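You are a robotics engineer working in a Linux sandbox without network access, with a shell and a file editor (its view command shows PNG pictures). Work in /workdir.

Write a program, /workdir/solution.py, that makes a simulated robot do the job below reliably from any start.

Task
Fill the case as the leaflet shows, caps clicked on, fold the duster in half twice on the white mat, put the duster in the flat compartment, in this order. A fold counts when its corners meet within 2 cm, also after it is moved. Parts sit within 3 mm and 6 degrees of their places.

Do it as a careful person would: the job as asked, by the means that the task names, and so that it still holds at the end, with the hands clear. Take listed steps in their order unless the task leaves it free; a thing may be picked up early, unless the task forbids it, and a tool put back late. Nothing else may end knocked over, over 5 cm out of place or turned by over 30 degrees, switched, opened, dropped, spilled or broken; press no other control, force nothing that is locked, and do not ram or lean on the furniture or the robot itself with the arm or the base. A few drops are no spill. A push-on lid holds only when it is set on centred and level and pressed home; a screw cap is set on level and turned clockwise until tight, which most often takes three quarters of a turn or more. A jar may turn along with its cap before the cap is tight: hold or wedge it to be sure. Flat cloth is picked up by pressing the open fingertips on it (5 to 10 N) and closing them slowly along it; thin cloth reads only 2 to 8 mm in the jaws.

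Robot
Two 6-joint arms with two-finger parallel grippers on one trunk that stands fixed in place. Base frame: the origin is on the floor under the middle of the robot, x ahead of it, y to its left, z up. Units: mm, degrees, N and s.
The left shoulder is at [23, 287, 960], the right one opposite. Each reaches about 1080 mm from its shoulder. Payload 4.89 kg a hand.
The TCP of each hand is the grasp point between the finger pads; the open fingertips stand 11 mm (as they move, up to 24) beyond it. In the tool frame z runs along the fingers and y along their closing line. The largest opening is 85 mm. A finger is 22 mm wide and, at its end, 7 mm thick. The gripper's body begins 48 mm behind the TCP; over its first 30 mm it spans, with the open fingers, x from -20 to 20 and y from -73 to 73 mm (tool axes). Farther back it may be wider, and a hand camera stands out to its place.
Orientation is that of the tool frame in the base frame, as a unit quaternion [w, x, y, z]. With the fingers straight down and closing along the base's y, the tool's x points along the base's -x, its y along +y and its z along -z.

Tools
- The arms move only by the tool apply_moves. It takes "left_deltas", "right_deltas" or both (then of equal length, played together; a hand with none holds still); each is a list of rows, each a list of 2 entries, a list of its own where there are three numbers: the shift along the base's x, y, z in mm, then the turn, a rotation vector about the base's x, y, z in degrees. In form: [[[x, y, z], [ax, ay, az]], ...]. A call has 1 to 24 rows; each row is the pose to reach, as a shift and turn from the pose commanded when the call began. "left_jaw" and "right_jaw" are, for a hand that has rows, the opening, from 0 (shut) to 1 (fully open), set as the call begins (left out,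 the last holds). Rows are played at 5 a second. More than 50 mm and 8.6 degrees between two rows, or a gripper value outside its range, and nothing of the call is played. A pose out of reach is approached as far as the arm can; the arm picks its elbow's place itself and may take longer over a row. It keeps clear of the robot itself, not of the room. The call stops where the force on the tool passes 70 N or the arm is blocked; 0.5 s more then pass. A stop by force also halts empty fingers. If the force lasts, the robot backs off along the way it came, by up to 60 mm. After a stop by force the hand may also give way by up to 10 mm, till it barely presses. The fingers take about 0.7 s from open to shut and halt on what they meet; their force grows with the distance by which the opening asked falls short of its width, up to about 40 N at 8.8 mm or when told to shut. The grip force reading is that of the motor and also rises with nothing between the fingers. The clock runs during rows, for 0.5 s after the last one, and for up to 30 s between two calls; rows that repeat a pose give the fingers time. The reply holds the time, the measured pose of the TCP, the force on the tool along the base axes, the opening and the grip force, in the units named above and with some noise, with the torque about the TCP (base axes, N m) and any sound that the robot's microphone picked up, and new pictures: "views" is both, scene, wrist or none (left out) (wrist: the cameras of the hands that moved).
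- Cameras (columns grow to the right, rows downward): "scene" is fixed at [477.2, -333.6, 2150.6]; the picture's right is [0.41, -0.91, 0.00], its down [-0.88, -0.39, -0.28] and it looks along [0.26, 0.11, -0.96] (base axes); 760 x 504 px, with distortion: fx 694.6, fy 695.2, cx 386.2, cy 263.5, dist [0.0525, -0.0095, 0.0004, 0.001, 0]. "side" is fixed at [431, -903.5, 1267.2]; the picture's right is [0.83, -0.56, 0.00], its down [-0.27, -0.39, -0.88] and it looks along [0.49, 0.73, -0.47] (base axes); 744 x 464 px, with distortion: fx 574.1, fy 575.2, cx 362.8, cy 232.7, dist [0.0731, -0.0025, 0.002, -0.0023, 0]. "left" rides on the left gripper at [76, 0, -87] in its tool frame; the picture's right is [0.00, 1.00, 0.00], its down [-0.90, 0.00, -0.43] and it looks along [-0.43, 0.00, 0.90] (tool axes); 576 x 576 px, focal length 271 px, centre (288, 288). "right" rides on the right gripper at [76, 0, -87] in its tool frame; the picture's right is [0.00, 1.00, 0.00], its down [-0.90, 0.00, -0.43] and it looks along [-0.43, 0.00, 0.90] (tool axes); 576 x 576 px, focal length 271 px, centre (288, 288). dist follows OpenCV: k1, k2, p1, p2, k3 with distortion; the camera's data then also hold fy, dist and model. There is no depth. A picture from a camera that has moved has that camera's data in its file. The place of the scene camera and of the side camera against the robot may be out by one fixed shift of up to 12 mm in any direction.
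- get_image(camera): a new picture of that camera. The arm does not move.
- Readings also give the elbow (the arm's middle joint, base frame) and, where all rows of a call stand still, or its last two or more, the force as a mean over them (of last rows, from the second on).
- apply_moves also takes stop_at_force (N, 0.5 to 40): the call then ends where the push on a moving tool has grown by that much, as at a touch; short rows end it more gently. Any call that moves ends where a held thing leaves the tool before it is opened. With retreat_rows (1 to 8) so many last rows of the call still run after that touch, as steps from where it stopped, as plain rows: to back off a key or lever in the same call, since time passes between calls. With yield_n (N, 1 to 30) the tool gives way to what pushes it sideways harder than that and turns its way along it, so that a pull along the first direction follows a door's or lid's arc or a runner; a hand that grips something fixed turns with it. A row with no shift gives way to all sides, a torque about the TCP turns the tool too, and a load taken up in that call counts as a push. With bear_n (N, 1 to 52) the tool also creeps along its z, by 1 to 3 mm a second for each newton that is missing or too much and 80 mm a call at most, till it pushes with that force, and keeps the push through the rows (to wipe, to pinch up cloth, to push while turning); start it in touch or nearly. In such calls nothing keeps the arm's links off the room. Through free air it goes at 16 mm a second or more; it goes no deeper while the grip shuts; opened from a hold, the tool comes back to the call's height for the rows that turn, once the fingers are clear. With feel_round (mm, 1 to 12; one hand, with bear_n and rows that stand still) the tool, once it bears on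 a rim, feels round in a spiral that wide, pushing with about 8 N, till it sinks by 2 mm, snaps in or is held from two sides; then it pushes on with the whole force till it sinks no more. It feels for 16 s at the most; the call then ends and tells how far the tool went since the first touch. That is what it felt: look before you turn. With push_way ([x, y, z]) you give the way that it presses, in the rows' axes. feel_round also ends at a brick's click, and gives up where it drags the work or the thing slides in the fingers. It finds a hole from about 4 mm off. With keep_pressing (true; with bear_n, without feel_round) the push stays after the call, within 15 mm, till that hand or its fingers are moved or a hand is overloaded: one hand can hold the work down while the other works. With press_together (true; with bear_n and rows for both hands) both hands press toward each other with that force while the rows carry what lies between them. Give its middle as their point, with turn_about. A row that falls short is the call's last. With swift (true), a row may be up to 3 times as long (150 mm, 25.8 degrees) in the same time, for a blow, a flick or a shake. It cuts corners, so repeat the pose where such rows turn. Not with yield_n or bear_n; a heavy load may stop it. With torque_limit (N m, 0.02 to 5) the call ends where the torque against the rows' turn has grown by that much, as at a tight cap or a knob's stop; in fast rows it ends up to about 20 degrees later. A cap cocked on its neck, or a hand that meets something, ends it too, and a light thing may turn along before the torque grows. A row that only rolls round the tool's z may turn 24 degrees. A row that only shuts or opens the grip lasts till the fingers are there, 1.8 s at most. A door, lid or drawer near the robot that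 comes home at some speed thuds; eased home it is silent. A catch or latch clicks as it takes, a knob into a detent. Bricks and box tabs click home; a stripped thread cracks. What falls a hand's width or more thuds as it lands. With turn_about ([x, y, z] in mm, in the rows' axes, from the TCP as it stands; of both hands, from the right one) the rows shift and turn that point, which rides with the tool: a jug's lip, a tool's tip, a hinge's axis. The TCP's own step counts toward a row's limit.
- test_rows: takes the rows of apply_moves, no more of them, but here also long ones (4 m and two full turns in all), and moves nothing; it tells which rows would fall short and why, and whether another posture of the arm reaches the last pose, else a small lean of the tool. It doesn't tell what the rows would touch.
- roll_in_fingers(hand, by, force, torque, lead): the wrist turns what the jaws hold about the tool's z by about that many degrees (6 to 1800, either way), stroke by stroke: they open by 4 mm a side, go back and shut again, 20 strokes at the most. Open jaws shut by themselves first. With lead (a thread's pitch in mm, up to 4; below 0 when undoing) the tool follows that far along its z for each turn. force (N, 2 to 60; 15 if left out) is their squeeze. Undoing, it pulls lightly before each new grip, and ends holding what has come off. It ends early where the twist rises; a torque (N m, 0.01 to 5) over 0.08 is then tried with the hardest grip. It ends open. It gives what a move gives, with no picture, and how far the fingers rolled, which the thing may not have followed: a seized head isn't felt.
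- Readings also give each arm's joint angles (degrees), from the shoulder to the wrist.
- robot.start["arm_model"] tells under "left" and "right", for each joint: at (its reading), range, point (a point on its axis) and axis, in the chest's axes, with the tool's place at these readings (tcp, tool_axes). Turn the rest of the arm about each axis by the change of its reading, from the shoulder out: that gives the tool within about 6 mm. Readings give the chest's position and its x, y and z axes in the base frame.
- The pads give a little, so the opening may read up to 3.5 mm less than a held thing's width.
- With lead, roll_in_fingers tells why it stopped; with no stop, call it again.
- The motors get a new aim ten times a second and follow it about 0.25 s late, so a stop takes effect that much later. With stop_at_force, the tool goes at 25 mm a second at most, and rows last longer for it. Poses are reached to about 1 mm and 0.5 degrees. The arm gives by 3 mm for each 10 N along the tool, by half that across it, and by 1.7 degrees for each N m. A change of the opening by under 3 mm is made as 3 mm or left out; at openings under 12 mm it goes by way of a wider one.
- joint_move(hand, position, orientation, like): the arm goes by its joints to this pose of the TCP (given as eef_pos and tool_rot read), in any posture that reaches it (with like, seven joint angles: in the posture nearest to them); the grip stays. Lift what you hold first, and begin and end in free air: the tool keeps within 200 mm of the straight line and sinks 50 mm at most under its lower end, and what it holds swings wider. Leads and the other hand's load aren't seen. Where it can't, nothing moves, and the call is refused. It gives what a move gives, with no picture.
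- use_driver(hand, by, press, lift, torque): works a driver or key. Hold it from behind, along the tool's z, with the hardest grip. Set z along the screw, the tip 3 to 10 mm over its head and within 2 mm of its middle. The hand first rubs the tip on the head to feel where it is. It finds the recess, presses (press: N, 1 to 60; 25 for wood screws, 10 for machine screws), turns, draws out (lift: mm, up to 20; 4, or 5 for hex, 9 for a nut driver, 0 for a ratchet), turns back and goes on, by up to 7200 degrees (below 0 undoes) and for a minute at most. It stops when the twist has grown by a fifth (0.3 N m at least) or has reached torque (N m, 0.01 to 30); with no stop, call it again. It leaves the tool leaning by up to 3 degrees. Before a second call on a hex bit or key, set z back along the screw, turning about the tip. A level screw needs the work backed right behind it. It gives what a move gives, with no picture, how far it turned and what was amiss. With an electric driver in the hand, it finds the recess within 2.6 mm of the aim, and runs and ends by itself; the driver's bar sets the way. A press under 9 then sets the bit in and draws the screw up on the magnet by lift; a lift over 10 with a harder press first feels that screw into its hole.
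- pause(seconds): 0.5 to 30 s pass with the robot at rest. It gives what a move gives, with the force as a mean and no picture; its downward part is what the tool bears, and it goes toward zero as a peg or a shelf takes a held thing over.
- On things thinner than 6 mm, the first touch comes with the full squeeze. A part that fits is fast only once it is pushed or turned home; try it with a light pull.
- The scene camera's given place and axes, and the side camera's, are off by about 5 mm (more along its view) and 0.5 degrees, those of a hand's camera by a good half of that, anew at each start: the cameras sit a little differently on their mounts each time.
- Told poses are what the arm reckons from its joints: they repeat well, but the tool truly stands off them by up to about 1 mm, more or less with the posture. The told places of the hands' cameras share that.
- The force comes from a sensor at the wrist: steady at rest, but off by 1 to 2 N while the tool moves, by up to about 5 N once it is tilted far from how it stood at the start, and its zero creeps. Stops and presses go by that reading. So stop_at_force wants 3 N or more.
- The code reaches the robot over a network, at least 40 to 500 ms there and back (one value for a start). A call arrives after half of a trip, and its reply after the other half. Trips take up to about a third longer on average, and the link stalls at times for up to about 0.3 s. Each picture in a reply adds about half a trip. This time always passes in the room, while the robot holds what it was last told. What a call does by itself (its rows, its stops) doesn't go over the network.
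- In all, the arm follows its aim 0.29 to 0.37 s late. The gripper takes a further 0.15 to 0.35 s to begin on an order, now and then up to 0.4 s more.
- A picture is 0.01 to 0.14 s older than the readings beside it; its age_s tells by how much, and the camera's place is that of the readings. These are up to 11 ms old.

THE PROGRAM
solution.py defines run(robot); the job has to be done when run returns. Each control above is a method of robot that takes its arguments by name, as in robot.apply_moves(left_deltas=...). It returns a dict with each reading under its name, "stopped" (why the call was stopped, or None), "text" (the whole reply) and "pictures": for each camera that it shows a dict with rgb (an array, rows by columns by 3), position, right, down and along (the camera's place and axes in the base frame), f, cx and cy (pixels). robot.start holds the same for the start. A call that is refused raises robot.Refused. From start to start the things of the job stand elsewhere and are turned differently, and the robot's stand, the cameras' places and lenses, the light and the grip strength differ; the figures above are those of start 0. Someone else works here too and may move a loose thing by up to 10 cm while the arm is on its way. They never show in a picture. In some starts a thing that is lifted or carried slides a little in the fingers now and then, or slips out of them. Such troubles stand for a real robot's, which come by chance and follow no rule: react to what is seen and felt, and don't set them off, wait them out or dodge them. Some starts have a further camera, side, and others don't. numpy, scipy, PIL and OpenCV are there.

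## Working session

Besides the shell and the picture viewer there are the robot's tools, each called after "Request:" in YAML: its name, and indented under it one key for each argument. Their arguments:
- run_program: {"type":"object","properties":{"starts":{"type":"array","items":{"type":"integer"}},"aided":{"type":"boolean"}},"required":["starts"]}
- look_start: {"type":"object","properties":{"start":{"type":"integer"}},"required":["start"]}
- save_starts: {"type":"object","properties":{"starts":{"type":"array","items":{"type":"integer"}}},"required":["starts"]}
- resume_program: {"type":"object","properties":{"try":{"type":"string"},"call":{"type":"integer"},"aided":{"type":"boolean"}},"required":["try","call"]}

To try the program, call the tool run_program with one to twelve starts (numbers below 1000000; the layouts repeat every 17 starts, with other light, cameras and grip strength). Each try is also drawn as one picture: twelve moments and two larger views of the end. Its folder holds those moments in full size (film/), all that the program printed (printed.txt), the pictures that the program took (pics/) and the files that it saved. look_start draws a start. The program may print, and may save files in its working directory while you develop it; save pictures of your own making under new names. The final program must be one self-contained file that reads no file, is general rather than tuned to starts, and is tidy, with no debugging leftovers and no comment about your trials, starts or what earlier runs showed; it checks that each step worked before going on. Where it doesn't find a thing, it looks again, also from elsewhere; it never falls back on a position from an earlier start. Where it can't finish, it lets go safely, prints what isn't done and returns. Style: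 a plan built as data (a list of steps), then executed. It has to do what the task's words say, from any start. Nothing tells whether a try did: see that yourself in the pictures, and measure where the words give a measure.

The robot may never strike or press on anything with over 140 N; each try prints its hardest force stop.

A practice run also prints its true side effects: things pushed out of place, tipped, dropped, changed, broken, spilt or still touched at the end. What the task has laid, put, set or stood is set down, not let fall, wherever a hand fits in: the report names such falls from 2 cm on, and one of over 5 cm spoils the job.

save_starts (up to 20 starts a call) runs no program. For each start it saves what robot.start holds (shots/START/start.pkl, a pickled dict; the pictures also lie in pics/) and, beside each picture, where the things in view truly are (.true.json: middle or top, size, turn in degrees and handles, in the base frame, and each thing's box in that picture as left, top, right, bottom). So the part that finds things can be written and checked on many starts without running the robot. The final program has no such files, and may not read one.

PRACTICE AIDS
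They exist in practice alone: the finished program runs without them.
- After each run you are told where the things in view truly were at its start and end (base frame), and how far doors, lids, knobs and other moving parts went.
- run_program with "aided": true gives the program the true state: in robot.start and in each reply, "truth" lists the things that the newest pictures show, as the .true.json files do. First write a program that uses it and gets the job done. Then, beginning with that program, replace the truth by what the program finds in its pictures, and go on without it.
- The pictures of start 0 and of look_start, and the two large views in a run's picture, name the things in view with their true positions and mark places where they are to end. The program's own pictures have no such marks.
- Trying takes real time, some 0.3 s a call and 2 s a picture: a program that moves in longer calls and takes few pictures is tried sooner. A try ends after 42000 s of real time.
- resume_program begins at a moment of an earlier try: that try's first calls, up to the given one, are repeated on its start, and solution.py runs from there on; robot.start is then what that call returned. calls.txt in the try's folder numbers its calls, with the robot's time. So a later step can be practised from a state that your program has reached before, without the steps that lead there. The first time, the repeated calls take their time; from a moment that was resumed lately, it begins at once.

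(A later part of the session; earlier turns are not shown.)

```bash
cd /workdir && cat src/e_bench.py src/z_plan.py
```

```text
# ---------------------------------------------------------------- filling the case

LEVEL = TABLE + 150  # at this height the empty hand passes over every part
WORKSPACE = (vec(750, -100), vec(600, 800))  # middle and half size of what the arms can reach
YARD = (vec(20, -230), vec(350, 340))  # the same for where parts may stand, in the case's axes
SURVEY = [(-10, -240, 320), (150, -240, 280), (-110, -130, 230), (170, -100, 230), (-80, -390, 230),
          (170, -390, 230), (40, -260, 200), (-170, 20, 260)]
PARKED = {LEFT: (vec(330, 620, 1080), tool(20)), RIGHT: (vec(300, -680, 1080), tool(-30))}
DOWN = [0, 0, -1]
TIPPING = 55.0  # lean of the hand that takes a lying part so as to tip it upright


def fingertips(gap):
    """How far the fingertips stand beyond the TCP at an opening."""
    return float(np.sqrt(57.5 ** 2 - (gap / 2 - 5.7) ** 2) - 33)


def hand_shape(gap):
    """The hand as balls (x, y, z, radius) in the tool frame."""
    half, tip = gap / 2, fingertips(gap)
    finger = [(8, half + 3.5, tip - 3, 3.5), (8, half + 4, tip - 13, 4), (8, half + 5, tip - 24, 5),
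              (7, half + 7, tip - 35, 7), (8, half + 16, tip - 47, 8), (8, half + 25, tip - 51, 8),
              (8, 58, -68, 10), (10, 12, -58, 10)]
    balls = [(x * i, y * side, z, r) for x, y, z, r in finger for i in (-1, 0, 1) for side in (-1, 1)]
    balls += [(0, 0, z, 42) for z in (-110, -150, -190)] + [(81, 0, -98, 27), (55, 0, -115, 22)]
    return np.array(balls, float)


def waist_pose(name, ground, yaw, lean, roll=0.0):
    """Tool pose that holds a part by its waist, which lies above a point and along `yaw`; None if no finger fits."""
    radius, rotation = KINDS[name].radius, turn("z", yaw) * turn("x", roll) * tool(0, lean)
    along = rotation.apply(UP)
    depth = (radius - 2 - vec(11, radius + 14) @ np.sin(np.radians(np.abs([lean, roll])))) / -along[2]
    position = ground + UP * radius + along * (min(depth, 10) - fingertips(2 * radius))
    return (position, rotation) if depth > 2 else None


class Bench:
    """Moves the parts from the table into the case, with the right hand."""

    def __init__(self, rig):
        self.rig = rig
        self.case = None
        self.loose = []  # (kind's name, place) of what is known to stand on the table
        self.left = {name: kind.count for name, kind in KINDS.items()}
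        self.tops = {}  # height reached by each part in the case, cap included
        self.carried = None  # (kind's name, pose at which it was taken)

    # ---- where things are

    def hover(self, position, rotation, level=LEVEL, **options):
        above = at(position, level)
        goal = (above, self.rig.arms[RIGHT].eased(above, rotation, 8))
        return self.rig.travel({RIGHT: goal}, min(level, LEVEL + 40), dwell=1, **options)

    def sight_dots(self, place, height, swing=0.0, beyond=0.0, half=190):
        """(view, dot pixels) with the hand above a place."""
        radial = self.rig.arms[RIGHT].radial(place)
        self.hover(place + heading(radial) * beyond, tool(radial + swing), TABLE + height)
        view = self.rig.view(RIGHT)
        return view, find_dots(view, place, half)

    def locate_case(self):
        """Find the case, and by its dots how the hand camera sits."""
        rig = self.rig
        rig.travel({LEFT: PARKED[LEFT]}, LEVEL + 100)
        guesses = guess_case(rig.view("scene"), *WORKSPACE)[:1]
        for attempt in range(8):
            if not guesses:
                rig.travel({RIGHT: PARKED[RIGHT]}, LEVEL + 100)
                guesses = guess_case(rig.view("scene"), *WORKSPACE) + [vec(x, -120) for x in (480, 680, 880)]
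            sightings = [self.sight_dots(guesses.pop(0) + DOTS["yellow"], 320, half=260)]
            if len(sightings[0][1]) < 3:
                continue
            rough = case_from(*sightings[0])
            middle = rough.place(DOTS["yellow"])
            sightings += [self.sight_dots(middle, *pose) for pose in ((160, -70, -15), (150, 0, 40), (160, 70, -15))]
            mount, pose, misfit = fit_mount(sightings, dot_errors, [*rough.middle, rough.yaw])
            self.case = Case(pose[:2], pose[2])
            if misfit < 2.5 and all(dots for _, dots in sightings):
                rig.mounts[RIGHT] = mount
                return
            guesses.insert(0, self.case.middle)
        raise Trouble("the case was not found")

    def follow_case(self):
        """Measure the case anew, from elsewhere if need be."""
        view, middle = self.rig.view(RIGHT), self.case.place(DOTS["yellow"])
        dots, level = find_dots(view, middle, 150), self.rig.position(RIGHT)[2] - TABLE
        for height, beyond in ((max(level, 170), -20), (260, -30), (320, 50), (320, -110)):
            if not dots:
                view, dots = self.sight_dots(middle, height, beyond=beyond, half=260)
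        if not dots:
            raise Trouble("the case is no longer in sight")
        self.case = case_from(view, dots)

    def view(self):
        """A picture from the hand, without the parts that are in the case."""
        view = self.rig.view(RIGHT)
        for name in self.tops:
            view.hide(envelope(name, at(self.case.place(HOLES[name]), BED)))
        return view

    def notice(self, view):
        """Bring the list of loose parts up to date with a picture; returns those that it shows."""
        masks, shown = colours(view), []
        reach = 0.95 * (view.position[2] - TABLE)
        for name in (name for name in KINDS if self.left[name]):
            plan, score, seen = likeness(view, masks, name, at(view.position, TABLE), reach)
            places = plan.places()
            local = self.case.local(places)
            seen &= np.linalg.norm(places - view.position[:2], axis=2) < reach
            level = (np.abs(local) > CASE / 2 + 5).any(2) | (np.abs(local - COMPARTMENT) < HOLLOW / 2).all(2)
            score *= seen & level & (np.abs(local - YARD[0]) < YARD[1]).all(2)
            known = [place for other, place in self.loose if other == name]
            found = [place for likely, place in plan.peaks(score, 0.3, 36, 8)
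                     if likely > 0.62 or any(norm(place - old) < 12 for old in known)][:self.left[name]]
            hidden = [old for old in known if all(norm(old - place) > 30 for place in found)
                      and not (seen & (np.linalg.norm(places - old, axis=2) < 6)).sum() > 24]
            self.loose = [entry for entry in self.loose if entry[0] != name]
            self.loose += [(name, place) for place in (found + hidden)[:self.left[name]]]
            for place in found:
                view.hide(envelope(name, at(place, TABLE)))
                shown.append((name, place))
        return shown

    def survey(self, wanted=None):
        """Look over the table from one place after another, until the wanted part (or all) is known to stand."""
        for x, y, height in SURVEY:
            self.hover(self.case.place((x, y)), tool(0), TABLE + height, jaw=JAW_MAX)
            view = self.view()
            lying = wanted and find_lying(view, wanted, 0.3)
            if lying:
                radial = self.rig.arms[RIGHT].radial(lying[0])
                self.hover(lying[0] + heading(radial) * 50, tool(radial), LEVEL + 30)
                lying = find_lying(self.view(), wanted, 0.42)
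            if lying:
                self.stand_up(wanted, *lying)
            else:
                self.notice(view)
            names = [name for name, _ in self.loose]
            if wanted in names or len(names) == sum(self.left.values()):
                return
        if wanted:
            raise Trouble(f"no {wanted} stands on the table")

    def shows(self, name, hole, floor):
        """Whether the hand's camera finds a part at its place in the case."""
        view, foot = self.rig.view(RIGHT), at(self.case.place(HOLES[hole]), floor)
        _, score, _ = likeness(view, colours(view), name, foot, 40)
        return score[18:23, 18:23].max() > 0.3 and norm(fit_part(view, name, foot) - foot[:2]) < 2.6

    # ---- how the hand fits in

    def columns(self, skip):
        """Everything that stands, but for the thing at `skip`, as rows of (x, y, radius, top)."""
        things = [(name, place, TABLE + KINDS[name].height) for name, place in self.loose]
        things += [(name, self.case.place(HOLES[name]), top) for name, top in self.tops.items()]
        rows = [(0, 0, 0, 0)]
        for name, place, top in things:
            if norm(place - skip) > 12:
                rows += [(*place, 22.5, top - 34), (*place, 5, top)] if name == "blower" else \
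                    [(*place, KINDS[name].radius + 2, top)]
        return np.array(rows, float)

    def clearance(self, position, rotation, gap, target):
        """Least distance of the hand from the other parts, the case and whatever stands behind them."""
        shape = hand_shape(gap)
        balls = position + rotation.apply(shape[:, :3])
        columns = self.columns(target)
        aside = np.linalg.norm(balls[:, None, :2] - columns[:, :2], axis=2) - columns[:, 2]
        parts = np.hypot(np.maximum(aside, 0), np.maximum(balls[:, 2:] - columns[:, 3], 0)).min(1)
        local = self.case.local(balls)
        outside = np.linalg.norm(np.maximum(np.abs(local) - CASE / 2, 0), axis=1)
        inside = np.maximum(HOLLOW / 2 - np.abs(local - COMPARTMENT), 0).min(1)
        case = np.hypot(outside + inside, np.maximum(balls[:, 2] - WALL, 0))
        limit = max(target[0] + 38, self.case.middle[0] + CASE[0] / 2)
        leaflet = limit + 0.33 * (balls[:, 2] - TABLE) - balls[:, 0]
        return float((np.minimum(np.minimum(parts, case), leaflet) - shape[:, 3]).min())

    def hold_pose(self, name, foot, yaw, lean):
        """Tool pose that holds a part whose foot is at the given point."""
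        kind, rotation = KINDS[name], tool(yaw, lean)
        tip = fingertips(2 * kind.radius)
        if kind.grip:
            return foot + UP * kind.grip - rotation.apply(UP) * (tip - 13), rotation
        sine = np.sin(np.radians(lean))
        tips = foot + at(heading(yaw) * 9 * sine, 2 + 11 * abs(sine))
        return tips - rotation.apply(UP) * tip, rotation

    def strain(self, pose, gap, target):
        """The cost of a pose for want of room; infinite where the arm does not get there."""
        arm = self.rig.arms[RIGHT]
        if not pose or arm.slack(*pose) <= 12 or abs(arm.twist(*pose)) > 166 or arm.skew(*pose) > 62:
            return np.inf
        room = self.clearance(*pose, gap, target[:2])
        return 3 * max(12 - room, 0) + 20 * max(3 - room, 0)

    def best_yaw(self, name, foot, lean, gap):
        """(cost, yaw) of the best way to have the hand round a part at this lean."""
        radial = self.rig.arms[RIGHT].radial(foot)
        return min((abs(swing) / 12 + self.strain(self.hold_pose(name, foot, radial + swing, lean), gap, foot),
                    radial + swing) for swing in range(-96, 97, 8))

    def plan_hold(self, name, source, target):
        """One lean, with a yaw for taking the part and a yaw for setting it down."""
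        width = 2 * KINDS[name].radius
        options = []
        for lean in (lean for lean in range(-40, 50, 4) if name != "blower" or abs(lean) >= 28):
            (take, first), (put, second) = (self.best_yaw(name, foot, lean, width + extra)
                                            for foot, extra in ((source, 14), (target, 9)))
            options.append((take + put + abs(lean) / 2, lean, first, second))
        cost, lean, first, second = min(options)
        if cost == np.inf:
            raise Trouble(f"the {name} is out of reach")
        return lean, first, second

    def plan_righting(self, name, place, top):
        """The poses that fetch a lying part, lay it in the compartment, take it at a slant, and stand it on a spot."""
        kind, arm, gap = KINDS[name], self.rig.arms[RIGHT], 2 * KINDS[name].radius + 14
        source, bed = self.case.ground(place), at(self.case.place(COMPARTMENT), BED)
        spots = [self.case.place((x, y)) for x in range(-100, 101, 50) for y in range(-170, -371, -50)]
        spot = max(spots, key=lambda spot: min([80] + [norm(spot - other) for _, other in self.loose])
                   - abs(norm(spot - arm.base[:2]) - 650) / 20)
        up = at(spot, TABLE + kind.waist - kind.radius)

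        def easiest(options):
            cost, *chosen = min(options, key=lambda option: option[0])
            if cost == np.inf:
                raise Trouble(f"the {name} lies out of reach")
            return chosen

        side, lean, roll = easiest(
            (abs(lean) / 2 + abs(roll) + self.strain(waist_pose(name, source, top + side, lean, roll), gap, source),
             side, lean, roll) for side in (0, 180) for lean in range(-48, 49, 8) for roll in range(-24, 25, 4))
        pairs = ((waist_pose(name, bed, yaw + side, lean), waist_pose(name, bed, yaw, -TIPPING))
                 for yaw in range(0, 360, 10))
        lay, slant = easiest((sum(self.strain(pose, gap, bed) - min(arm.slack(*pose), 60) / 10 for pose in pair), *pair)
                             for pair in pairs)
        upright = (waist_pose(name, up, arm.radial(spot) + swing, -TIPPING) for swing in range(-96, 97, 8))
        return waist_pose(name, source, top + side, lean, roll), lay, slant, stand, spot

    # ---- moving parts

    def lower(self, position, rotation, by_feel, **options):
        """Go down to a pose, the last millimetres by feel; returns by how much the hand stays above it."""
        if not self.rig.go(RIGHT, position + UP * by_feel, rotation, step=32, dwell=1, **options):
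            self.rig.go(RIGHT, position, rotation, stop_at_force=8)
        return self.rig.position(RIGHT)[2] - position[2]

    def holds(self, name):
        """Whether the part is in the jaws; the blower's rubber gives."""
        squeeze = 2 * KINDS[name].radius - self.rig.gap(RIGHT)
        return -2.5 < squeeze < (17 if name == "blower" else 8) and self.rig.reading["right_gripper_force"] > 10

    def let_go(self, name):
        self.rig.stay([RIGHT], jaw=2 * KINDS[name].radius + 9)
        self.carried = None
        self.hover(self.rig.position(RIGHT), self.rig.rotation(RIGHT), LEVEL + 15, step=35)

    def put_back(self):
        """Stand the part in the hand, if any, where it was taken from."""
        if not self.carried:
            return
        name, (position, rotation) = self.carried
        self.hover(position, rotation, position[2] + 125)
        self.lower(position - UP * 8, rotation, 30)
        self.let_go(name)

    def take(self, name, target):
        """Pick a part up; returns the lean and the yaw at which to set it down on the target, or None."""
        rig, kind = self.rig, KINDS[name]
        if name not in dict(self.loose):
            self.survey(name)
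        place = dict(self.loose)[name]
        lean, yaw, last_yaw = self.plan_hold(name, at(place, TABLE), target)
        self.hover(*self.hold_pose(name, at(place, TABLE), yaw, lean), LEVEL + 15 * (kind.height > 70), jaw=JAW_MAX)
        view = rig.view(RIGHT)
        near = [seen for other, seen in self.notice(view) if other == name and norm(seen - place) < 20]
        if not near:
            self.loose = [entry for entry in self.loose if entry[1] is not place]
            return None
        place, opening = fit_part(view, name, at(near[0], TABLE)), 2 * kind.radius + 14
        if self.clearance(*self.hold_pose(name, at(place, TABLE), yaw, lean), opening, place) < 3:
            lean, yaw, last_yaw = self.plan_hold(name, at(place, TABLE), target)
            self.hover(*self.hold_pose(name, at(place, TABLE), yaw, lean), LEVEL + 15)
        position, rotation = self.hold_pose(name, at(place, TABLE), yaw, lean)
        if self.lower(position, rotation, min(kind.height - kind.grip, 30) + 16, jaw=opening) < 3:
            rig.stay([RIGHT], jaw=0)
        self.loose = [entry for entry in self.loose if norm(entry[1] - place) > 20]
        if not self.holds(name):
            self.let_go(name)
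            return None
        self.carried = (name, (position, rotation))
        return lean, last_yaw

    def aim(self, name, hole, floor, lean, yaw):
        """Carry the part above its place; returns the pose that has it home, or None if it was lost."""
        for _ in range(3):
            position, rotation = self.hold_pose(name, at(self.case.place(HOLES[hole]), floor), yaw, lean)
            level = max(position[2] - floor + BED + 114, LEVEL)
            self.hover(position, rotation, level)
            if not self.holds(name):
                return None
            self.follow_case()
            foot = at(self.case.place(HOLES[hole]), floor)
            if norm(self.hold_pose(name, foot, yaw, lean)[0] - position) < 8:
                break
        position, rotation = self.hold_pose(name, foot, yaw, lean)
        if norm(self.rig.position(RIGHT)[:2] - position[:2]) > 10:
            self.hover(position, rotation, level)
        return (position, rotation) if self.holds(name) else None

    def bring(self, name, hole, floor, depth):
        """Fetch a part and lower it until it has gone `depth` mm into or over what takes it."""
        rig = self.rig
        for _ in range(7):
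            hold = self.take(name, at(self.case.place(HOLES[hole]), floor))
            for search in (4, 6) if hold else ():
                pose = self.aim(name, hole, floor, *hold)
                if not pose:
                    break
                short = self.lower(pose[0] - UP * 6, pose[1], depth + 18) - 6
                if short > 2.5:
                    found = rig.stay([RIGHT], bear_n=16, feel_round=search, push_way=DOWN)
                    short = rig.position(RIGHT)[2] - pose[0][2] - (depth - 8 if found else 0)
                if short < 2.5 and self.holds(name):
                    return
            if self.carried and self.holds(name):
                self.put_back()
            self.carried = None
        raise Trouble(f"the {name} could not be brought to its place")

    def confirm(self, name, hole, floor):
        """Whether a part is seen at its place, if need be after a second look from elsewhere."""
        if self.shows(name, hole, floor):
            return True
        place = self.case.place(HOLES[hole])
        self.hover(place - (25, 0), tool(self.rig.arms[RIGHT].radial(place)), LEVEL + 50, jaw=JAW_MAX)
        self.follow_case()
        return self.shows(name, hole, floor)

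    def seat(self, name):
        """Stand a part in its hole."""
        for _ in range(3):
            self.bring(name, name, BED, RIM - BED)
            self.let_go(name)
            if self.confirm(name, name, BED):
                self.left[name] -= 1
                self.tops[name] = BED + KINDS[name].height
                return
        raise Trouble(f"the {name} does not sit in its hole")

    def press(self, hole, floor):
        """Push a cap home with the shut fingertips; returns whether it clicked or is down."""
        rig, snaps = self.rig, self.rig.snaps
        top = at(self.case.place(HOLES[hole]), floor + 14)
        for lean in range(0, 50, 4):
            yaw = rig.arms[RIGHT].radial(top)
            tips = top + at(heading(yaw) * 9 * bool(lean), 11 * np.sin(np.radians(lean)))
            rotation = tool(yaw, lean)
            position = tips - rotation.apply(UP) * TIP
            if rig.arms[RIGHT].slack(position, rotation) > 12:
                break
        self.hover(position, rotation, LEVEL + 15, jaw=0)
        self.lower(position - UP * 4, rotation, 24)
        for force in (35, 52):
            if rig.snaps == snaps:
                rig.stay([RIGHT], bear_n=force, push_way=DOWN, dwell=5)
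        down = rig.position(RIGHT)[2] - position[2] < 1
        self.hover(position, rotation, LEVEL + 15, step=35)
        return rig.snaps > snaps or down

    def cap(self, name, hole):
        """Set a cap on a part in the case and click it home."""
        rig, floor = self.rig, self.tops[hole] - OVERLAP
        for _ in range(3):
            snaps = rig.snaps
            self.bring(name, hole, floor, OVERLAP)
            if rig.snaps == snaps:
                rig.shift([RIGHT], UP * -10, step=3, dwell=1)
            self.let_go(name)
            if (rig.snaps > snaps or self.press(hole, floor)) and self.confirm(name, hole, floor):
                self.left[name] -= 1
                self.tops[hole] = floor + KINDS[name].height
                return
        raise Trouble(f"the {name} is not on")


# ---------------------------------------------------------------- the job

@dataclass
class Step:
    """One step of the job. Its action checks its own work, and raises Trouble where that is amiss."""
    label: str
    worker: str
    action: str
    arguments: tuple = ()
    back_to: str = ""  # the step from which to go on after such trouble


SPREAD = "spread the duster"
PLAN = [
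    Step("find the case", "bench", "locate_case"),
    Step("find the parts", "bench", "survey"),
    Step("put the tube in", "bench", "seat", ("tube",)),
    Step("put the bottle in", "bench", "seat", ("bottle",)),
    Step("put the blower in", "bench", "seat", ("blower",)),
    Step("put the blue eyepiece in", "bench", "seat", ("blue eyepiece",)),
    Step("put the yellow eyepiece in", "bench", "seat", ("yellow eyepiece",)),
    Step("put the red eyepiece in", "bench", "seat", ("red eyepiece",)),
    Step("cap the bottle", "bench", "cap", ("teal cap", "bottle")),
    Step("cap the tube", "bench", "cap", ("green cap", "tube")),
    Step("cap the blue eyepiece", "bench", "cap", ("white cap", "blue eyepiece")),
    Step("cap the yellow eyepiece", "bench", "cap", ("white cap", "yellow eyepiece")),
    Step("cap the red eyepiece", "bench", "cap", ("white cap", "red eyepiece")),
    Step("find the mat", "duster", "locate_mat"),
    Step(SPREAD, "duster", "spread", back_to=SPREAD),
    Step("fold the duster in half", "duster", "halve", back_to=SPREAD),
    Step("fold it in half again", "duster", "quarter", back_to=SPREAD),
    Step("put it in the compartment", "duster", "stow", back_to=SPREAD),
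]
RETRIES = 9


def run(robot):
    rig = Rig(robot)
    bench = Bench(rig)
    duster = Duster(rig, bench)
    workers, labels = {"bench": bench, "duster": duster}, [step.label for step in PLAN]
    index, retries = 0, RETRIES
    while index < len(PLAN):
        step = PLAN[index]
        try:
            getattr(workers[step.worker], step.action)(*step.arguments)
            index += 1
        except (Trouble, robot.Refused) as trouble:
            print(f"Could not {step.label}: {trouble}.")
            if not (step.back_to and retries):
                break
            index, retries = labels.index(step.back_to), retries - 1
    for finish in (bench.put_back, duster.put_down, lambda: rig.travel(PARKED, LEVEL + 100)):
        with contextlib.suppress(robot.Refused):
            finish()
    print("Not done: " + "; ".join(labels[index:]) if labels[index:] else "Done.")
```

```bash
cd /workdir && cat src/f_outline.py src/g_duster.py | head -c 29000
```

```text
# ---------------------------------------------------------------- the duster's outline

SIDE = 270.0  # side of the duster
EAR = 70.0  # a corner that is turned over by less than this falls open when the duster is lifted
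BITE = 19.0  # how far from its end the hanging duster is taken


def purple_mask(rgb, seen, least):
    """Where a picture is more purple than `least`, after white balance."""
    rgb = cv2.GaussianBlur(rgb.astype(np.float32), (0, 0), 0.8)
    grey = rgb.min(-1)
    white = np.median(rgb[seen & (grey >= np.percentile(grey[seen], 90))], axis=0)
    r, g, b = np.moveaxis(rgb * (200 / np.maximum(white, 1)), -1, 0)
    mask = ((r + b) / 2 - g > least * (g + 25)) & (r > 0.97 * g) & (b > (1 + least / 2) * g) & (r < 1.25 * b)
    return cv2.morphologyEx((mask & seen).astype(np.uint8), cv2.MORPH_CLOSE, np.ones((3, 3)))


def fit_line(points):
    """A point on the line through the points, and its direction from the first to the last."""
    middle = points.mean(0)
    along = np.linalg.svd(points - middle, full_matrices=False)[2][0]
    return middle, along * np.sign(along @ (points[-1] - points[0]))


def meet(first, second):
    return first[0] + first[1] * cross2(second[0] - first[0], second[1]) / (cross2(first[1], second[1]) + 1e-9)


class Outline:
    """The duster's silhouette on the table, counter-clockwise in steps of 1 mm."""

    def __init__(self, plan):
        self.plan = plan
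        contours, _ = cv2.findContours(purple_mask(plan.rgb, plan.seen, 0.16), cv2.RETR_EXTERNAL, cv2.CHAIN_APPROX_NONE)
        largest = max(contours, key=cv2.contourArea, default=None)
        if largest is None or cv2.contourArea(largest) * plan.scale ** 2 < 2500:
            raise Trouble("the duster is not in view")
        hidden = cv2.dilate((~plan.seen).astype(np.uint8), np.ones((7, 7)))
        self.whole = not hidden[largest[:, 0, 1], largest[:, 0, 0]].any()
        points = plan.place(largest[:, 0])
        if cross2(points, np.roll(points, -1, 0)).sum() < 0:
            points = points[::-1]
        points = np.mean([np.roll(points, k, 0) for k in (-2, -1, 0, 1, 2)], axis=0)
        loop = np.vstack([points, points[:1]])
        run = np.concatenate([[0], np.cumsum(np.linalg.norm(np.diff(loop, axis=0), axis=1))])
        self.points = np.column_stack([np.interp(np.arange(0, run[-1]), run, loop[:, k]) for k in (0, 1)])
        moments = cv2.moments(self.points.astype(np.float32))
        self.cover = moments["m00"] / SIDE ** 2
        self.middle = vec(moments["m10"], moments["m01"]) / moments["m00"]

    def point(self, index):
        return self.points[index % len(self.points)]

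    def depth(self, place):
        """How far inside the outline a place lies."""
        return cv2.pointPolygonTest(self.points.astype(np.float32), tuple(map(float, place)), True)

    def nearest(self, place):
        return int(np.linalg.norm(self.points - place, axis=1).argmin())

    def box(self):
        """The corners of the smallest enclosing oblong that is nearly square, counter-clockwise."""
        frames = [np.array([heading(angle), heading(angle + 90)]) for angle in np.arange(0, 90, 0.5)]
        frame = min(frames, key=lambda frame: np.sum(np.ptp(self.points @ frame.T, axis=0) ** 4))
        local = self.points @ frame.T
        return [np.where(far, local.max(0), local.min(0)) @ frame for far in ((0, 0), (1, 0), (1, 1), (0, 1))]

    def ear(self):
        """The corner of the enclosing square that is missing most, and the place on the fold that cuts it off."""
        corner = min(self.box(), key=self.depth)
        return corner, self.point(self.nearest(corner) + np.arange(-12, 13)).mean(0)

    def corners(self):
        """The corners of the four-sided shape that fits the outline, counter-clockwise from the near right."""
        box = cv2.boxPoints(cv2.minAreaRect(self.points.astype(np.float32))).astype(float)
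        box = np.array(sorted(box, key=lambda corner: bearing(corner - self.middle)))
        sides = []
        for first, last in zip(box, np.roll(box, -1, 0)):
            side = first, unit(last - first)
            between = np.abs((self.points - (first + last) / 2) @ side[1]) < 0.42 * norm(last - first)
            for band in (18, 9, 5):
                near = between & (np.abs(cross2(self.points - side[0], side[1])) < band)
                side = fit_line(self.points[near]) if near.sum() > 30 else side
            sides.append(side)
        return np.array([meet(sides[i - 1], sides[i]) for i in range(4)])

    def square(self):
        """The corners, with the far one, which may be turned up, where the other three put it."""
        corners = self.corners()
        far = corners[:, 0].argmax()
        corners[far] = corners[far - 1] + corners[far - 3] - corners[far - 2]
        return corners

    def flat(self, tolerance):
        """Whether the duster lies spread out, but for an ear at its far corner."""
        return self.misfit(SIDE - 4, SIDE - 4, EAR) < tolerance

    def misfit(self, length, width, ear=0.0):
        """By how many millimetres the outline misses an oblong of this size, at its worst."""
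        corners = self.square() if ear else self.corners()
        sides = np.linalg.norm(corners - np.roll(corners, 1, 0), axis=1)
        sizes = min(np.abs(sides - np.roll([length, width] * 2, k)).max() for k in (0, 1))
        gaps = [abs(self.depth(corner)) for corner in sorted(corners, key=lambda corner: -corner[0])]
        ear = min(ear, gaps[0])
        gaps[0] -= ear
        lacking = (length * width - ear ** 2 - self.cover * SIDE ** 2) / (length + width)
        return max(sizes, *gaps, lacking, 99 * (not self.whole))

    def rumpled(self):
        """Whether an edge or a sharp crease runs across the inner part."""
        shade = np.log1p(cv2.GaussianBlur(self.plan.rgb.mean(-1), (0, 0), 1.0))
        inside = cv2.fillPoly(np.zeros(shade.shape, np.uint8), [self.plan.cell(self.points).astype(np.int32)], 1)
        return (cv2.erode(inside, np.ones((57, 57))) * (np.hypot(*np.gradient(shade)) > 0.045)).sum() > 35

    def shortfall(self):
        """By how much the top layer ends short of the far left corner.

        Its edge shows as a sharp end to the shadow that it casts on the layer below.
        """
        far_right, corner, near_left = self.corners()[1:]
        along, inward = unit(near_left - corner), unit(far_right - corner)
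        grey, (run, depth) = self.plan.rgb.mean(-1), np.mgrid[10:100, 0:49]
        rises = []
        for slant in np.arange(-0.2, 0.21, 0.02):
            cells = self.plan.cell(corner + run[..., None] * along + (depth + slant * run)[..., None] * inward)
            shade = np.log1p(cv2.remap(grey, cells.astype(np.float32), None, cv2.INTER_LINEAR))
            rises.append(np.percentile(shade[:, 4:] - shade[:, :-4], 35, axis=0) * (depth[0, 4:] + slant * 100 > 4))
        rise = np.max(rises, axis=0)
        edges = [i + 2 for i in range(3, len(rise)) if rise[i] >= max(0.06, *rise[i - 3:i + 4])]
        return max(edges, default=0)


def silhouette(view):
    """The duster in a picture, with the thin line that it makes where it is seen edge-on."""
    mask, grey = purple_mask(view.rgb, view.free > 0, 0.08), view.rgb.min(-1)
    thin = cv2.morphologyEx(grey, cv2.MORPH_BLACKHAT, np.ones((7, 7))) > 0.12 * grey + 8
    return mask | (thin & cv2.dilate(cv2.erode(mask, np.ones((3, 3))), np.ones((61, 61))) & view.free)


class Dangle:
    """The lowest end of the hanging duster, carved out of space by pictures from several sides."""

    def __init__(self, views, top):
        points = top + np.mgrid[-130:131:2.5, -130:131:2.5, -410:-90:2.5].reshape(3, -1).T
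        masks = [cv2.dilate(silhouette(view), np.ones((7, 7))) for view in views]
        for view, mask in zip(views, masks):
            column, row = np.clip(view.project(points).round().astype(int), 0, len(mask) - 1).T
            points = points[mask[row, column] > 0]
        self.end = None
        if len(points) < 200:
            return
        end = points[points[:, 2] < np.sort(points[:, 2])[3] + 4].mean(0)
        shell = points[np.abs(np.linalg.norm(points - end, axis=1) - 28) < 6]
        if not len(shell):
            return
        self.end, self.inward, self.offset = end, unit(shell.mean(0) - end), end - top
        hold = self.inside(BITE)
        sights = np.array([bearing(hold - view.position) for view in views])
        widths = []
        for view, mask, sight in zip(views, masks, sights):
            line = hold + np.arange(-40, 41)[:, None] * at(heading(sight + 90), 0)
            inside = view.sample(view.project(line), mask) > 0
            widths.append(inside[40:].cumprod().sum() + inside[39::-1].cumprod().sum() - 8)
        bearings = np.arange(-90, 90, 5)
        shares = np.abs(np.sin(np.radians(bearings[:, None] - sights)))
        sizes = np.clip(shares @ widths / (shares ** 2).sum(1), 25, 60)
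        self.bearing = bearings[((shares * sizes[:, None] - widths) ** 2).sum(1).argmin()]  # of the end's face

    def inside(self, depth):
        return self.end + self.inward * depth


# ---------------------------------------------------------------- handling the duster

FLOOR = TABLE + 2  # top of the mat
SIDES = {LEFT: 1, RIGHT: -1}
OTHER = {LEFT: RIGHT, RIGHT: LEFT}
PLY = 0.65  # thickness of one layer under a fingertip
BOTH_PLIES = 1.8  # least opening that the jaws read with two layers in them
LINE = 80.0  # bearing from the right hand to the left when they lay the duster out
LEDGE = CASE[1] / 2 - 5  # inner face of the case's wall that is next to the mat, in the case's axes
READY = {hand: (vec(640, 400 * side, 1100), tool(-20 * side, 10))  # far enough out to turn level beside the body
         for hand, side in SIDES.items()}
SLANT = 55.0  # of the hand that reaches under the duster's end
OVERHANG = 16.0  # of that end over the wall


def tilt(way, angle):
    """The turn that swings the fingertips of an upright hand towards a direction."""
    return Rotation.from_rotvec(at(heading(bearing(way) - 90), 0) * angle, degrees=True)


@dataclass
class Grip:
    """How a hand stands on the cloth."""
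    spot: np.ndarray  # between the open fingers
    inward: np.ndarray  # along the closing line, towards the bulk of the cloth
    upright: Rotation
    cost: float = 0.0
    rise: float = 0.0  # by how much the inner finger stands above the outer one

    def stance(self, gap, height=0.0, ahead=0.0):
        """The tool pose that has the fingertips at a height above the mat and `ahead` inwards of the spot."""
        rotation = tilt(self.inward, np.degrees(np.arctan(self.rise / (max(gap, 14) + 7)))) * self.upright
        width = rotation.apply(vec(1, 0, 0))
        lowest = width * (-11 * np.clip(width[2] / 0.15, -1, 1))
        tips = at(self.spot + self.inward * ahead, FLOOR + height) - lowest
        return tips - rotation.apply(UP) * fingertips(gap), rotation


class Duster:
    """Spreads, folds and moves the duster. Creases stay in it, so its corners are never pinched."""

    def __init__(self, rig, bench):
        self.rig, self.bench = rig, bench
        self.mat = None
        self.outline = None  # as last seen with the hands clear
        self.holding = set()
        self.pitches = {}  # at which each hand took the corner that it holds
        self.rounds = 0  # how often the duster has been hung up and laid out
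        self.blanks = 0  # how often in a row the hand has come up empty from it

    # ---- looking

    def sight_mat(self, middle, distance, yaw):
        self.rig.travel({LEFT: self.rig.viewpoint(LEFT, at(middle, FLOOR), distance, yaw)}, LEVEL + 30, dwell=1)
        view = self.rig.view(LEFT)
        return view, mat_edges(view, middle)

    def locate_mat(self):
        """Find the mat, and by its edges how the left hand's camera sits."""
        rig = self.rig
        rig.travel({RIGHT: PARKED[RIGHT]}, LEVEL + 30)
        beside = self.bench.case.middle + (0, 300)
        guesses = [find_mat(rig.view("scene"), *WORKSPACE, 6), beside, beside + (0, 150), beside - (120, 0)]
        for guess in (guess for guess in guesses if guess is not None):
            middle = find_mat(self.sight_mat(guess, 480, 0)[0], guess, 380, 3)
            if middle is None:
                continue
            sightings = [self.sight_mat(middle, *pose) for pose in ((400, -65), (330, 65), (390, 0))]
            if all(len(edges) > 15 for _, edges in sightings):
                mount, pose, misfit = fit_mount(sightings, mat_errors, [*middle, 0])
                if misfit < 2.5:
                    rig.mounts[LEFT], self.mat = mount, pose[:2]
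                    return
        raise Trouble("the mat was not found")

    def view(self, target, distance):
        """A picture from above a place, with both hands empty and out of the way."""
        goals = {LEFT: self.rig.viewpoint(LEFT, at(target, FLOOR), distance, 0), RIGHT: PARKED[RIGHT]}
        self.rig.travel(goals, LEVEL, jaw=JAW_MAX, dwell=1)
        return self.rig.view(LEFT)

    def look(self, target, distance, height=1):
        """Take the duster's outline from above a place, for edges that lie `height` above the mat."""
        self.outline = Outline(Plan(self.view(target, distance), target, 340, FLOOR + height))
        return self.outline

    def find(self):
        """Take the duster's outline wherever it lies."""
        mat, compartment = self.mat, self.bench.case.place(COMPARTMENT)
        for place in (mat + (-15, 0), compartment, mat + (0, 220), mat + (150, 0)):
            with contextlib.suppress(Trouble):
                return self.outline if self.look(place, 400).whole else self.look(self.outline.middle, 460)
        raise Trouble("the duster was not found")

    def follow_case(self, view=None):
        """Measure the case anew, in a picture at hand if that shows its dots."""
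        middle = self.bench.case.place(DOTS["yellow"])
        dots = view and find_dots(view, middle, 60)
        for distance in (270, 420):
            if len(dots or ()) < 3:
                view = self.view(middle - (40, 0), distance)
                dots = find_dots(view, middle, 200)
        if not dots:
            raise Trouble("the case is no longer in sight")
        self.bench.case = case_from(view, dots)
        return self.bench.case

    # ---- holding

    def tips(self, hand):
        return self.rig.position(hand) + self.rig.rotation(hand).apply(UP) * TIP

    def yaw(self, hand):
        return bearing(self.rig.rotation(hand).apply(vec(0, 1, 0))) - 90

    def holds(self, hands):
        return all(self.rig.gap(hand) > 0.45 for hand in hands)

    def plan_grip(self, hand, spot, inward, yaw, swings=(0,)):
        """The easiest way to close a hand along `inward` at a spot, turned to the side of `yaw`; or None."""
        arm, options = self.rig.arms[hand], []
        side = 90 * np.sign(wrap(yaw - bearing(inward)))
        for swing, lean in itertools.product(swings, range(-36, 37, 4)):
            grip = Grip(spot, heading(bearing(inward) + swing), tool(bearing(inward) + swing + side, lean))
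            pose = grip.stance(50)
            if arm.slack(*pose) > 12 and abs(arm.twist(*pose)) < 166:
                room = self.bench.clearance(*pose, 56, self.mat + (190, 0))
                grip.cost = abs(swing) + abs(lean) + 10 * max(10 - room, 0)
                options += [grip] * (room > 2)
        return min(options, key=lambda grip: grip.cost, default=None)

    def bear(self, grips, gap, ahead=0.0, force=10, **options):
        """Set the jaws and slide the hands, while they press on the cloth; returns why they stopped early."""
        paths = {}
        for hand, grip in grips.items():
            position, rotation = grip.stance(gap, ahead=ahead)
            shortening = max(fingertips(self.rig.gap(hand)) - fingertips(gap), 0)
            paths[hand] = [(at(position, self.rig.position(hand)[2] - shortening), rotation)]
        return self.rig.move(paths, jaw=gap, bear_n=force, push_way=DOWN, **options)

    def load(self, hand, inward):
        """The moment about the fingertips that tips the hand along a direction, and the force that it bears."""
        force = self.rig.force(hand)
        moment = 1000 * np.array(self.rig.reading[hand + "_torque"]) - np.cross(
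            self.tips(hand) - self.rig.position(hand), force)
        return vec(moment @ at(heading(bearing(inward) + 90), 0), force[2])

    def set_down(self, grips, opening):
        """Press the open fingertips on the cloth, and tip each hand until both its fingers bear alike."""
        if self.rig.travel({hand: grip.stance(opening, 40) for hand, grip in grips.items()}, LEVEL - 30, jaw=opening):
            return False
        self.rig.move({hand: [grip.stance(opening, grip.rise + 5)] for hand, grip in grips.items()}, step=22, dwell=2)
        idle = {hand: self.load(hand, grip.inward) for hand, grip in grips.items()}
        for _ in range(5):
            self.bear(grips, opening, dwell=2)
            loads = {hand: self.load(hand, grip.inward) - idle[hand] for hand, grip in grips.items()}
            outer = {hand: np.clip(moment / max(force, 1) / (opening / 2 + 3.5), -1, 1)
                     for hand, (moment, force) in loads.items()}
            for hand, grip in grips.items():
                grip.rise -= 0.6 * outer[hand]
            if max(map(abs, outer.values())) < 0.6:
                break
        self.holding.update(grips)
        return True

    def pinch(self, grips, opening, inwards=0.0):
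        """Pinch up a pleat of the top layer with each hand; returns whether all hold one.

        With `inwards` at 1 only the outer finger travels, at 0 both do.
        """
        if not self.set_down(grips, opening):
            return False
        for share, force, dwell in ((0.75, 10, 1), (0.5, 10, 1), (0.27, 10, 1), (0.11, 8, 2), (0, 6, 3)):
            self.bear(grips, share * opening, inwards * (1 - share) * opening / 2, force, dwell=dwell)
        return self.holds(grips)

    def carry(self, paths, held=None, **options):
        """Move the fingertips along paths of (point, rotation); returns whether the cloth stayed in."""
        poses = {hand: [] for hand in paths}
        for hand, path in paths.items():
            for point, rotation in path:
                rotation = self.rig.arms[hand].eased(point - rotation.apply(UP) * TIP, rotation, 30)
                poses[hand].append((point - rotation.apply(UP) * TIP, rotation))
        self.rig.move(poses, **options)
        return self.holds(held or paths)

    def let_go(self, hands=HANDS, opening=24):
        hands = [hand for hand in hands if hand in self.holding]
        if hands:
            self.rig.stay(hands, jaw=opening, dwell=2)
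            self.rig.shift(hands, UP * 60, step=30)
            self.holding.difference_update(hands)

    def point_down(self, hands):
        goals = {hand: READY[hand] for hand in hands if self.rig.rotation(hand).apply(UP)[2] > -0.5}
        if goals:
            self.rig.travel(goals, LEVEL)

    def put_down(self):
        """Let go, after laying out on the mat whatever still hangs from a hand."""
        for hand in sorted(self.holding, key=lambda hand: (self.holds([hand]), -self.tips(hand)[2])):
            if self.holding == {hand} and self.holds([hand]) and self.tips(hand)[2] > FLOOR + 60:
                radial, other = self.rig.arms[hand].radial(self.mat), OTHER[hand]
                self.point_down([other])
                self.rig.travel({other: PARKED[other]}, LEVEL + 100)
                self.carry({hand: [(at(self.mat - heading(radial) * 30 + heading(radial + 90) * aside, FLOOR + height),
                                    tool(radial)) for aside, height in ((-110, 400), (-110, 320), (130, 30))]})
            self.let_go([hand], 50)
        self.point_down(HANDS)

    # ---- spreading

    def hanger(self):
        """Where both hands can hold the duster up, as nearly above the mat as they reach."""
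        place, base = np.clip(self.mat - (70, 0), (640, 130), (760, 165)), self.rig.arms[RIGHT].base[:2]
        while norm(place - base) > 875:
            place = place + heading(-125) * 5
        return at(place, FLOOR + min(780 + 885 - norm(place - base), 820))

    def ahead(self):
        return np.mean([arm.radial(self.hanger()) for arm in self.rig.arms.values()])

    def aloft(self, hand, yaw, pitch):
        """A hand that points at the hanger, by `yaw` from its own side and by `pitch` from below."""
        return tool(self.ahead() - SIDES[hand] * yaw, 90 + pitch)

    def wheeled(self, hand, phase):
        """How a hand stands once it has gone up its side of the wheel by `phase`.

        A corner is never turned quite downwards: the duster then droops like a tent, and does not twist.
        """
        if hand not in self.pitches:
            return self.aloft(hand, 22, np.interp(phase, (0, 180), (36, -10)))
        roll = Rotation.from_rotvec(at(heading(self.ahead()), 0) * SIDES[hand] * min(phase, 130), degrees=True)
        return roll * self.aloft(hand, np.interp(phase, (0, 90), (15, 0)), self.pitches[hand])

    def pluck(self, outline):
        """Take the duster well inside its outline with the left hand, and hang it up.

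        Where there is a choice it is taken near the robot, so that it is next hung by its other diagonal.
        """
        rig, arm, depth = self.rig, self.rig.arms[LEFT], 60 + 15 * self.blanks
        places = sorted(outline.middle + np.mgrid[-120:121:6, -120:121:6].reshape(2, -1).T,
                        key=lambda spot: -min(outline.depth(spot), depth - (spot - outline.middle) @ (0.02, 0.01)))
        across = heading(bearing(fit_line(outline.points)[1]) + 90 + 60 * self.blanks)
        grips = (self.plan_grip(LEFT, spot, across, arm.radial(spot), (0, 30, -30, 90)) for spot in places[:200:5])
        grip = next(filter(None, grips), None)
        if grip is None:
            raise Trouble("the duster lies where no hand fits in")
        self.holding.add(LEFT)
        self.pitches.clear()
        for height in (25, 16, 7) * (outline.cover < 0.3):
            rig.travel({LEFT: grip.stance(0, 80)}, LEVEL - 30, jaw=56)
            rig.go(LEFT, *grip.stance(0, height), step=20, dwell=1)
            rig.stay([LEFT], jaw=0, dwell=2)
            if rig.gap(LEFT) > 1.1:
                break
        else:
            self.pinch({LEFT: grip}, 56)
        lifted = self.holds([LEFT]) and self.carry({LEFT: [(at(grip.spot, FLOOR + 330), grip.upright)]})
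        self.blanks = 0 if lifted else self.blanks + 1
        top = self.hanger() - UP * 60, self.wheeled(LEFT, 180)
        return lifted and self.carry({LEFT: [top], RIGHT: [READY[RIGHT]]}, held=[LEFT])

    def inspect(self, hand):
        """Look from three sides at what hangs from the other hand, once it has come to rest; None if nothing does."""
        rig, top = self.rig, self.tips(OTHER[hand])
        for below in (min(310, top[2] - FLOOR - 450), 190):
            views = []
            for sight in (64, 27, -10):
                rotation = self.aloft(hand, 18 + sight / 3, 0)
                eye = top - at(heading(self.ahead() - SIDES[hand] * sight) * 260, below)
                rig.go(hand, eye - rotation.apply(CAMERA), rotation, jaw=JAW_MAX, dwell=1)
                if not views:
                    rig.call("pause", seconds=5)
                views.append(rig.view(hand))
            dangle = Dangle(views, top)
            if dangle.end is not None:
                return dangle
        return None

    def catch(self, hand, dangle, tented, depth):
        """Take the hanging duster's lowest corner by its faces, from below; a tent's corner is not turned over."""
        rig, arm = self.rig, self.rig.arms[hand]
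        nominal = bearing(dangle.offset) - 90 * SIDES[hand]
        wanted = SIDES[hand] * (self.ahead() - nominal - wrap(dangle.bearing - nominal, 180))
        period, hold = 360 if tented else 180, dangle.inside(depth)

        def cost(angles):
            rotation = self.aloft(hand, *angles)
            poses = [(hold - at(rotation.apply(UP) * back, 15), rotation) for back in (12, 150)]
            strain = sum(max(20 - arm.slack(*pose), 0) + max(arm.skew(*pose) - 55, 0) + max(arm.bend(*pose) - 268, 0)
                         for pose in poses)
            return abs(wrap(angles[0] - wanted, period)) - 1.5 * angles[1] + 5 * strain

        yaw, self.pitches[hand] = min(itertools.product(range(-20, 71, 5), range(16, 37, 4)), key=cost)
        rotation = self.aloft(hand, yaw, self.pitches[hand])
        along = rotation.apply(UP)
        position = hold - along * 12
        rig.move({hand: [(position - at(unit(along[:2]) * back, below), rotation)
                         for back, below in ((125, 20), (65, 25))]}, jaw=70)
        rig.go(hand, position, rotation, step=24, dwell=1)
        for opening, dwell in ((25, 1), (0, 3)):
            rig.stay([hand], jaw=opening, dwell=dwell)
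        self.holding.add(hand)
        return self.holds([hand])

    def wheel(self, lower, last, span):
        """Turn the hands round each other, with the duster between them; at 90 degrees they are level."""
        paths = {hand: [] for hand in HANDS}
        for hand, angle in itertools.product(HANDS, range(30, last + 1, 15)):
            phase = angle if hand == lower else 180 - angle
            down, aside = heading(phase) * span / 2
            paths[hand].append((self.hanger() + at(heading(self.ahead() + 90 * SIDES[hand]) * aside, -down - span / 2),
                                self.wheeled(hand, phase)))
        return self.carry(paths)

    def hang_by_diagonal(self):
        """Pass the duster from hand to hand by its lowest end, until it droops evenly from two opposite corners."""
        hand, misses, diagonals, others = RIGHT, 0, 0, 0
        while misses < 3 and others < 5:
            dangle = self.inspect(hand)
            if not (dangle and self.holds([OTHER[hand]])):
                break
            droop = dangle.offset[:2] @ heading(self.ahead() + 90 * SIDES[hand])
            tented = OTHER[hand] in self.pitches and (droop > 20 or diagonals > 2)
            misses = 0 if self.catch(hand, dangle, tented, BITE + 20 * misses) else misses + 1
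            if not misses:
                span = norm(self.tips(LEFT) - self.tips(RIGHT))
                diagonal = span > 1.11 * SIDE and self.rig.gap(hand) < 3.5
                if tented and diagonal:
                    return self.wheel(hand, 90, span)
                if not self.wheel(hand, 165, span - 14):
                    break
                hand, diagonals, others = OTHER[hand], diagonals + diagonal, others + (not diagonal)
            self.rig.stay([hand], jaw=60, dwell=2)
            self.rig.shift([hand], at(self.rig.rotation(hand).apply(UP) * -130, -10))
            self.holding.discard(hand)
        return False

    def lay_triangle(self):
        """Lay the duster down from its diagonal, with both free corners towards the robot."""
        span, room = norm(self.tips(LEFT) - self.tips(RIGHT)), ramp(self.mat[0], 480, 760)

        def follow(stations, **options):
            return self.carry({hand: [(at(self.mat + (ahead, 32 + side * span / 2), FLOOR + height),
                                       turn("y", -pitch * room) * tool(-90 * side, lean))
                                      for ahead, height, pitch, lean in stations]
                               for hand, side in SIDES.items()}, **options)

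        back = max(-200, 280 - self.mat[0])
        return (follow([(back, 330, 45, 24), (back, 205, 30, 24)], dwell=3)
                and follow([(back + 20, 175, 25, 24), (-20, 26, 0, 10), (0, 18, 0, 10)], step=30))

    def stroke(self, start, end, gap=20):
        """Draw the top layer along with the left hand's fingertips."""
        rig, arm = self.rig, self.rig.arms[LEFT]
        for lean in sorted(range(-36, 37, 4), key=abs):
            first, last = (Grip(spot, heading(arm.radial(start) + 90), tool(arm.radial(start), lean))
                           for spot in (start, end))
            if min(arm.slack(*first.stance(gap)), arm.slack(*last.stance(gap))) > 12:
                break
        rig.travel({LEFT: first.stance(gap, 30)}, LEVEL - 30, jaw=gap)
        rig.go(LEFT, *first.stance(gap, 4), step=20, dwell=2)
        force = 3 + float(np.clip(rig.force(LEFT)[2], 0, 2))
        self.bear({LEFT: first}, gap, force=force, dwell=3)
        for _ in range(3):
            if not self.bear({LEFT: last}, gap, force=force, step=12, dwell=1):
                break
        rig.shift([LEFT], UP * 70, step=25)

    def unroll(self):
        """Push the flap that lies on top outwards, so that its fold rolls away, until it falls open."""
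        self.let_go(opening=30)
        least = 0.42
        for margin in (32, 35, 40, None):
            outline = self.look(self.mat + (-5, 30), 430)
            corner, fold = outline.ear()
            depth, way = norm(corner - fold), uni
```

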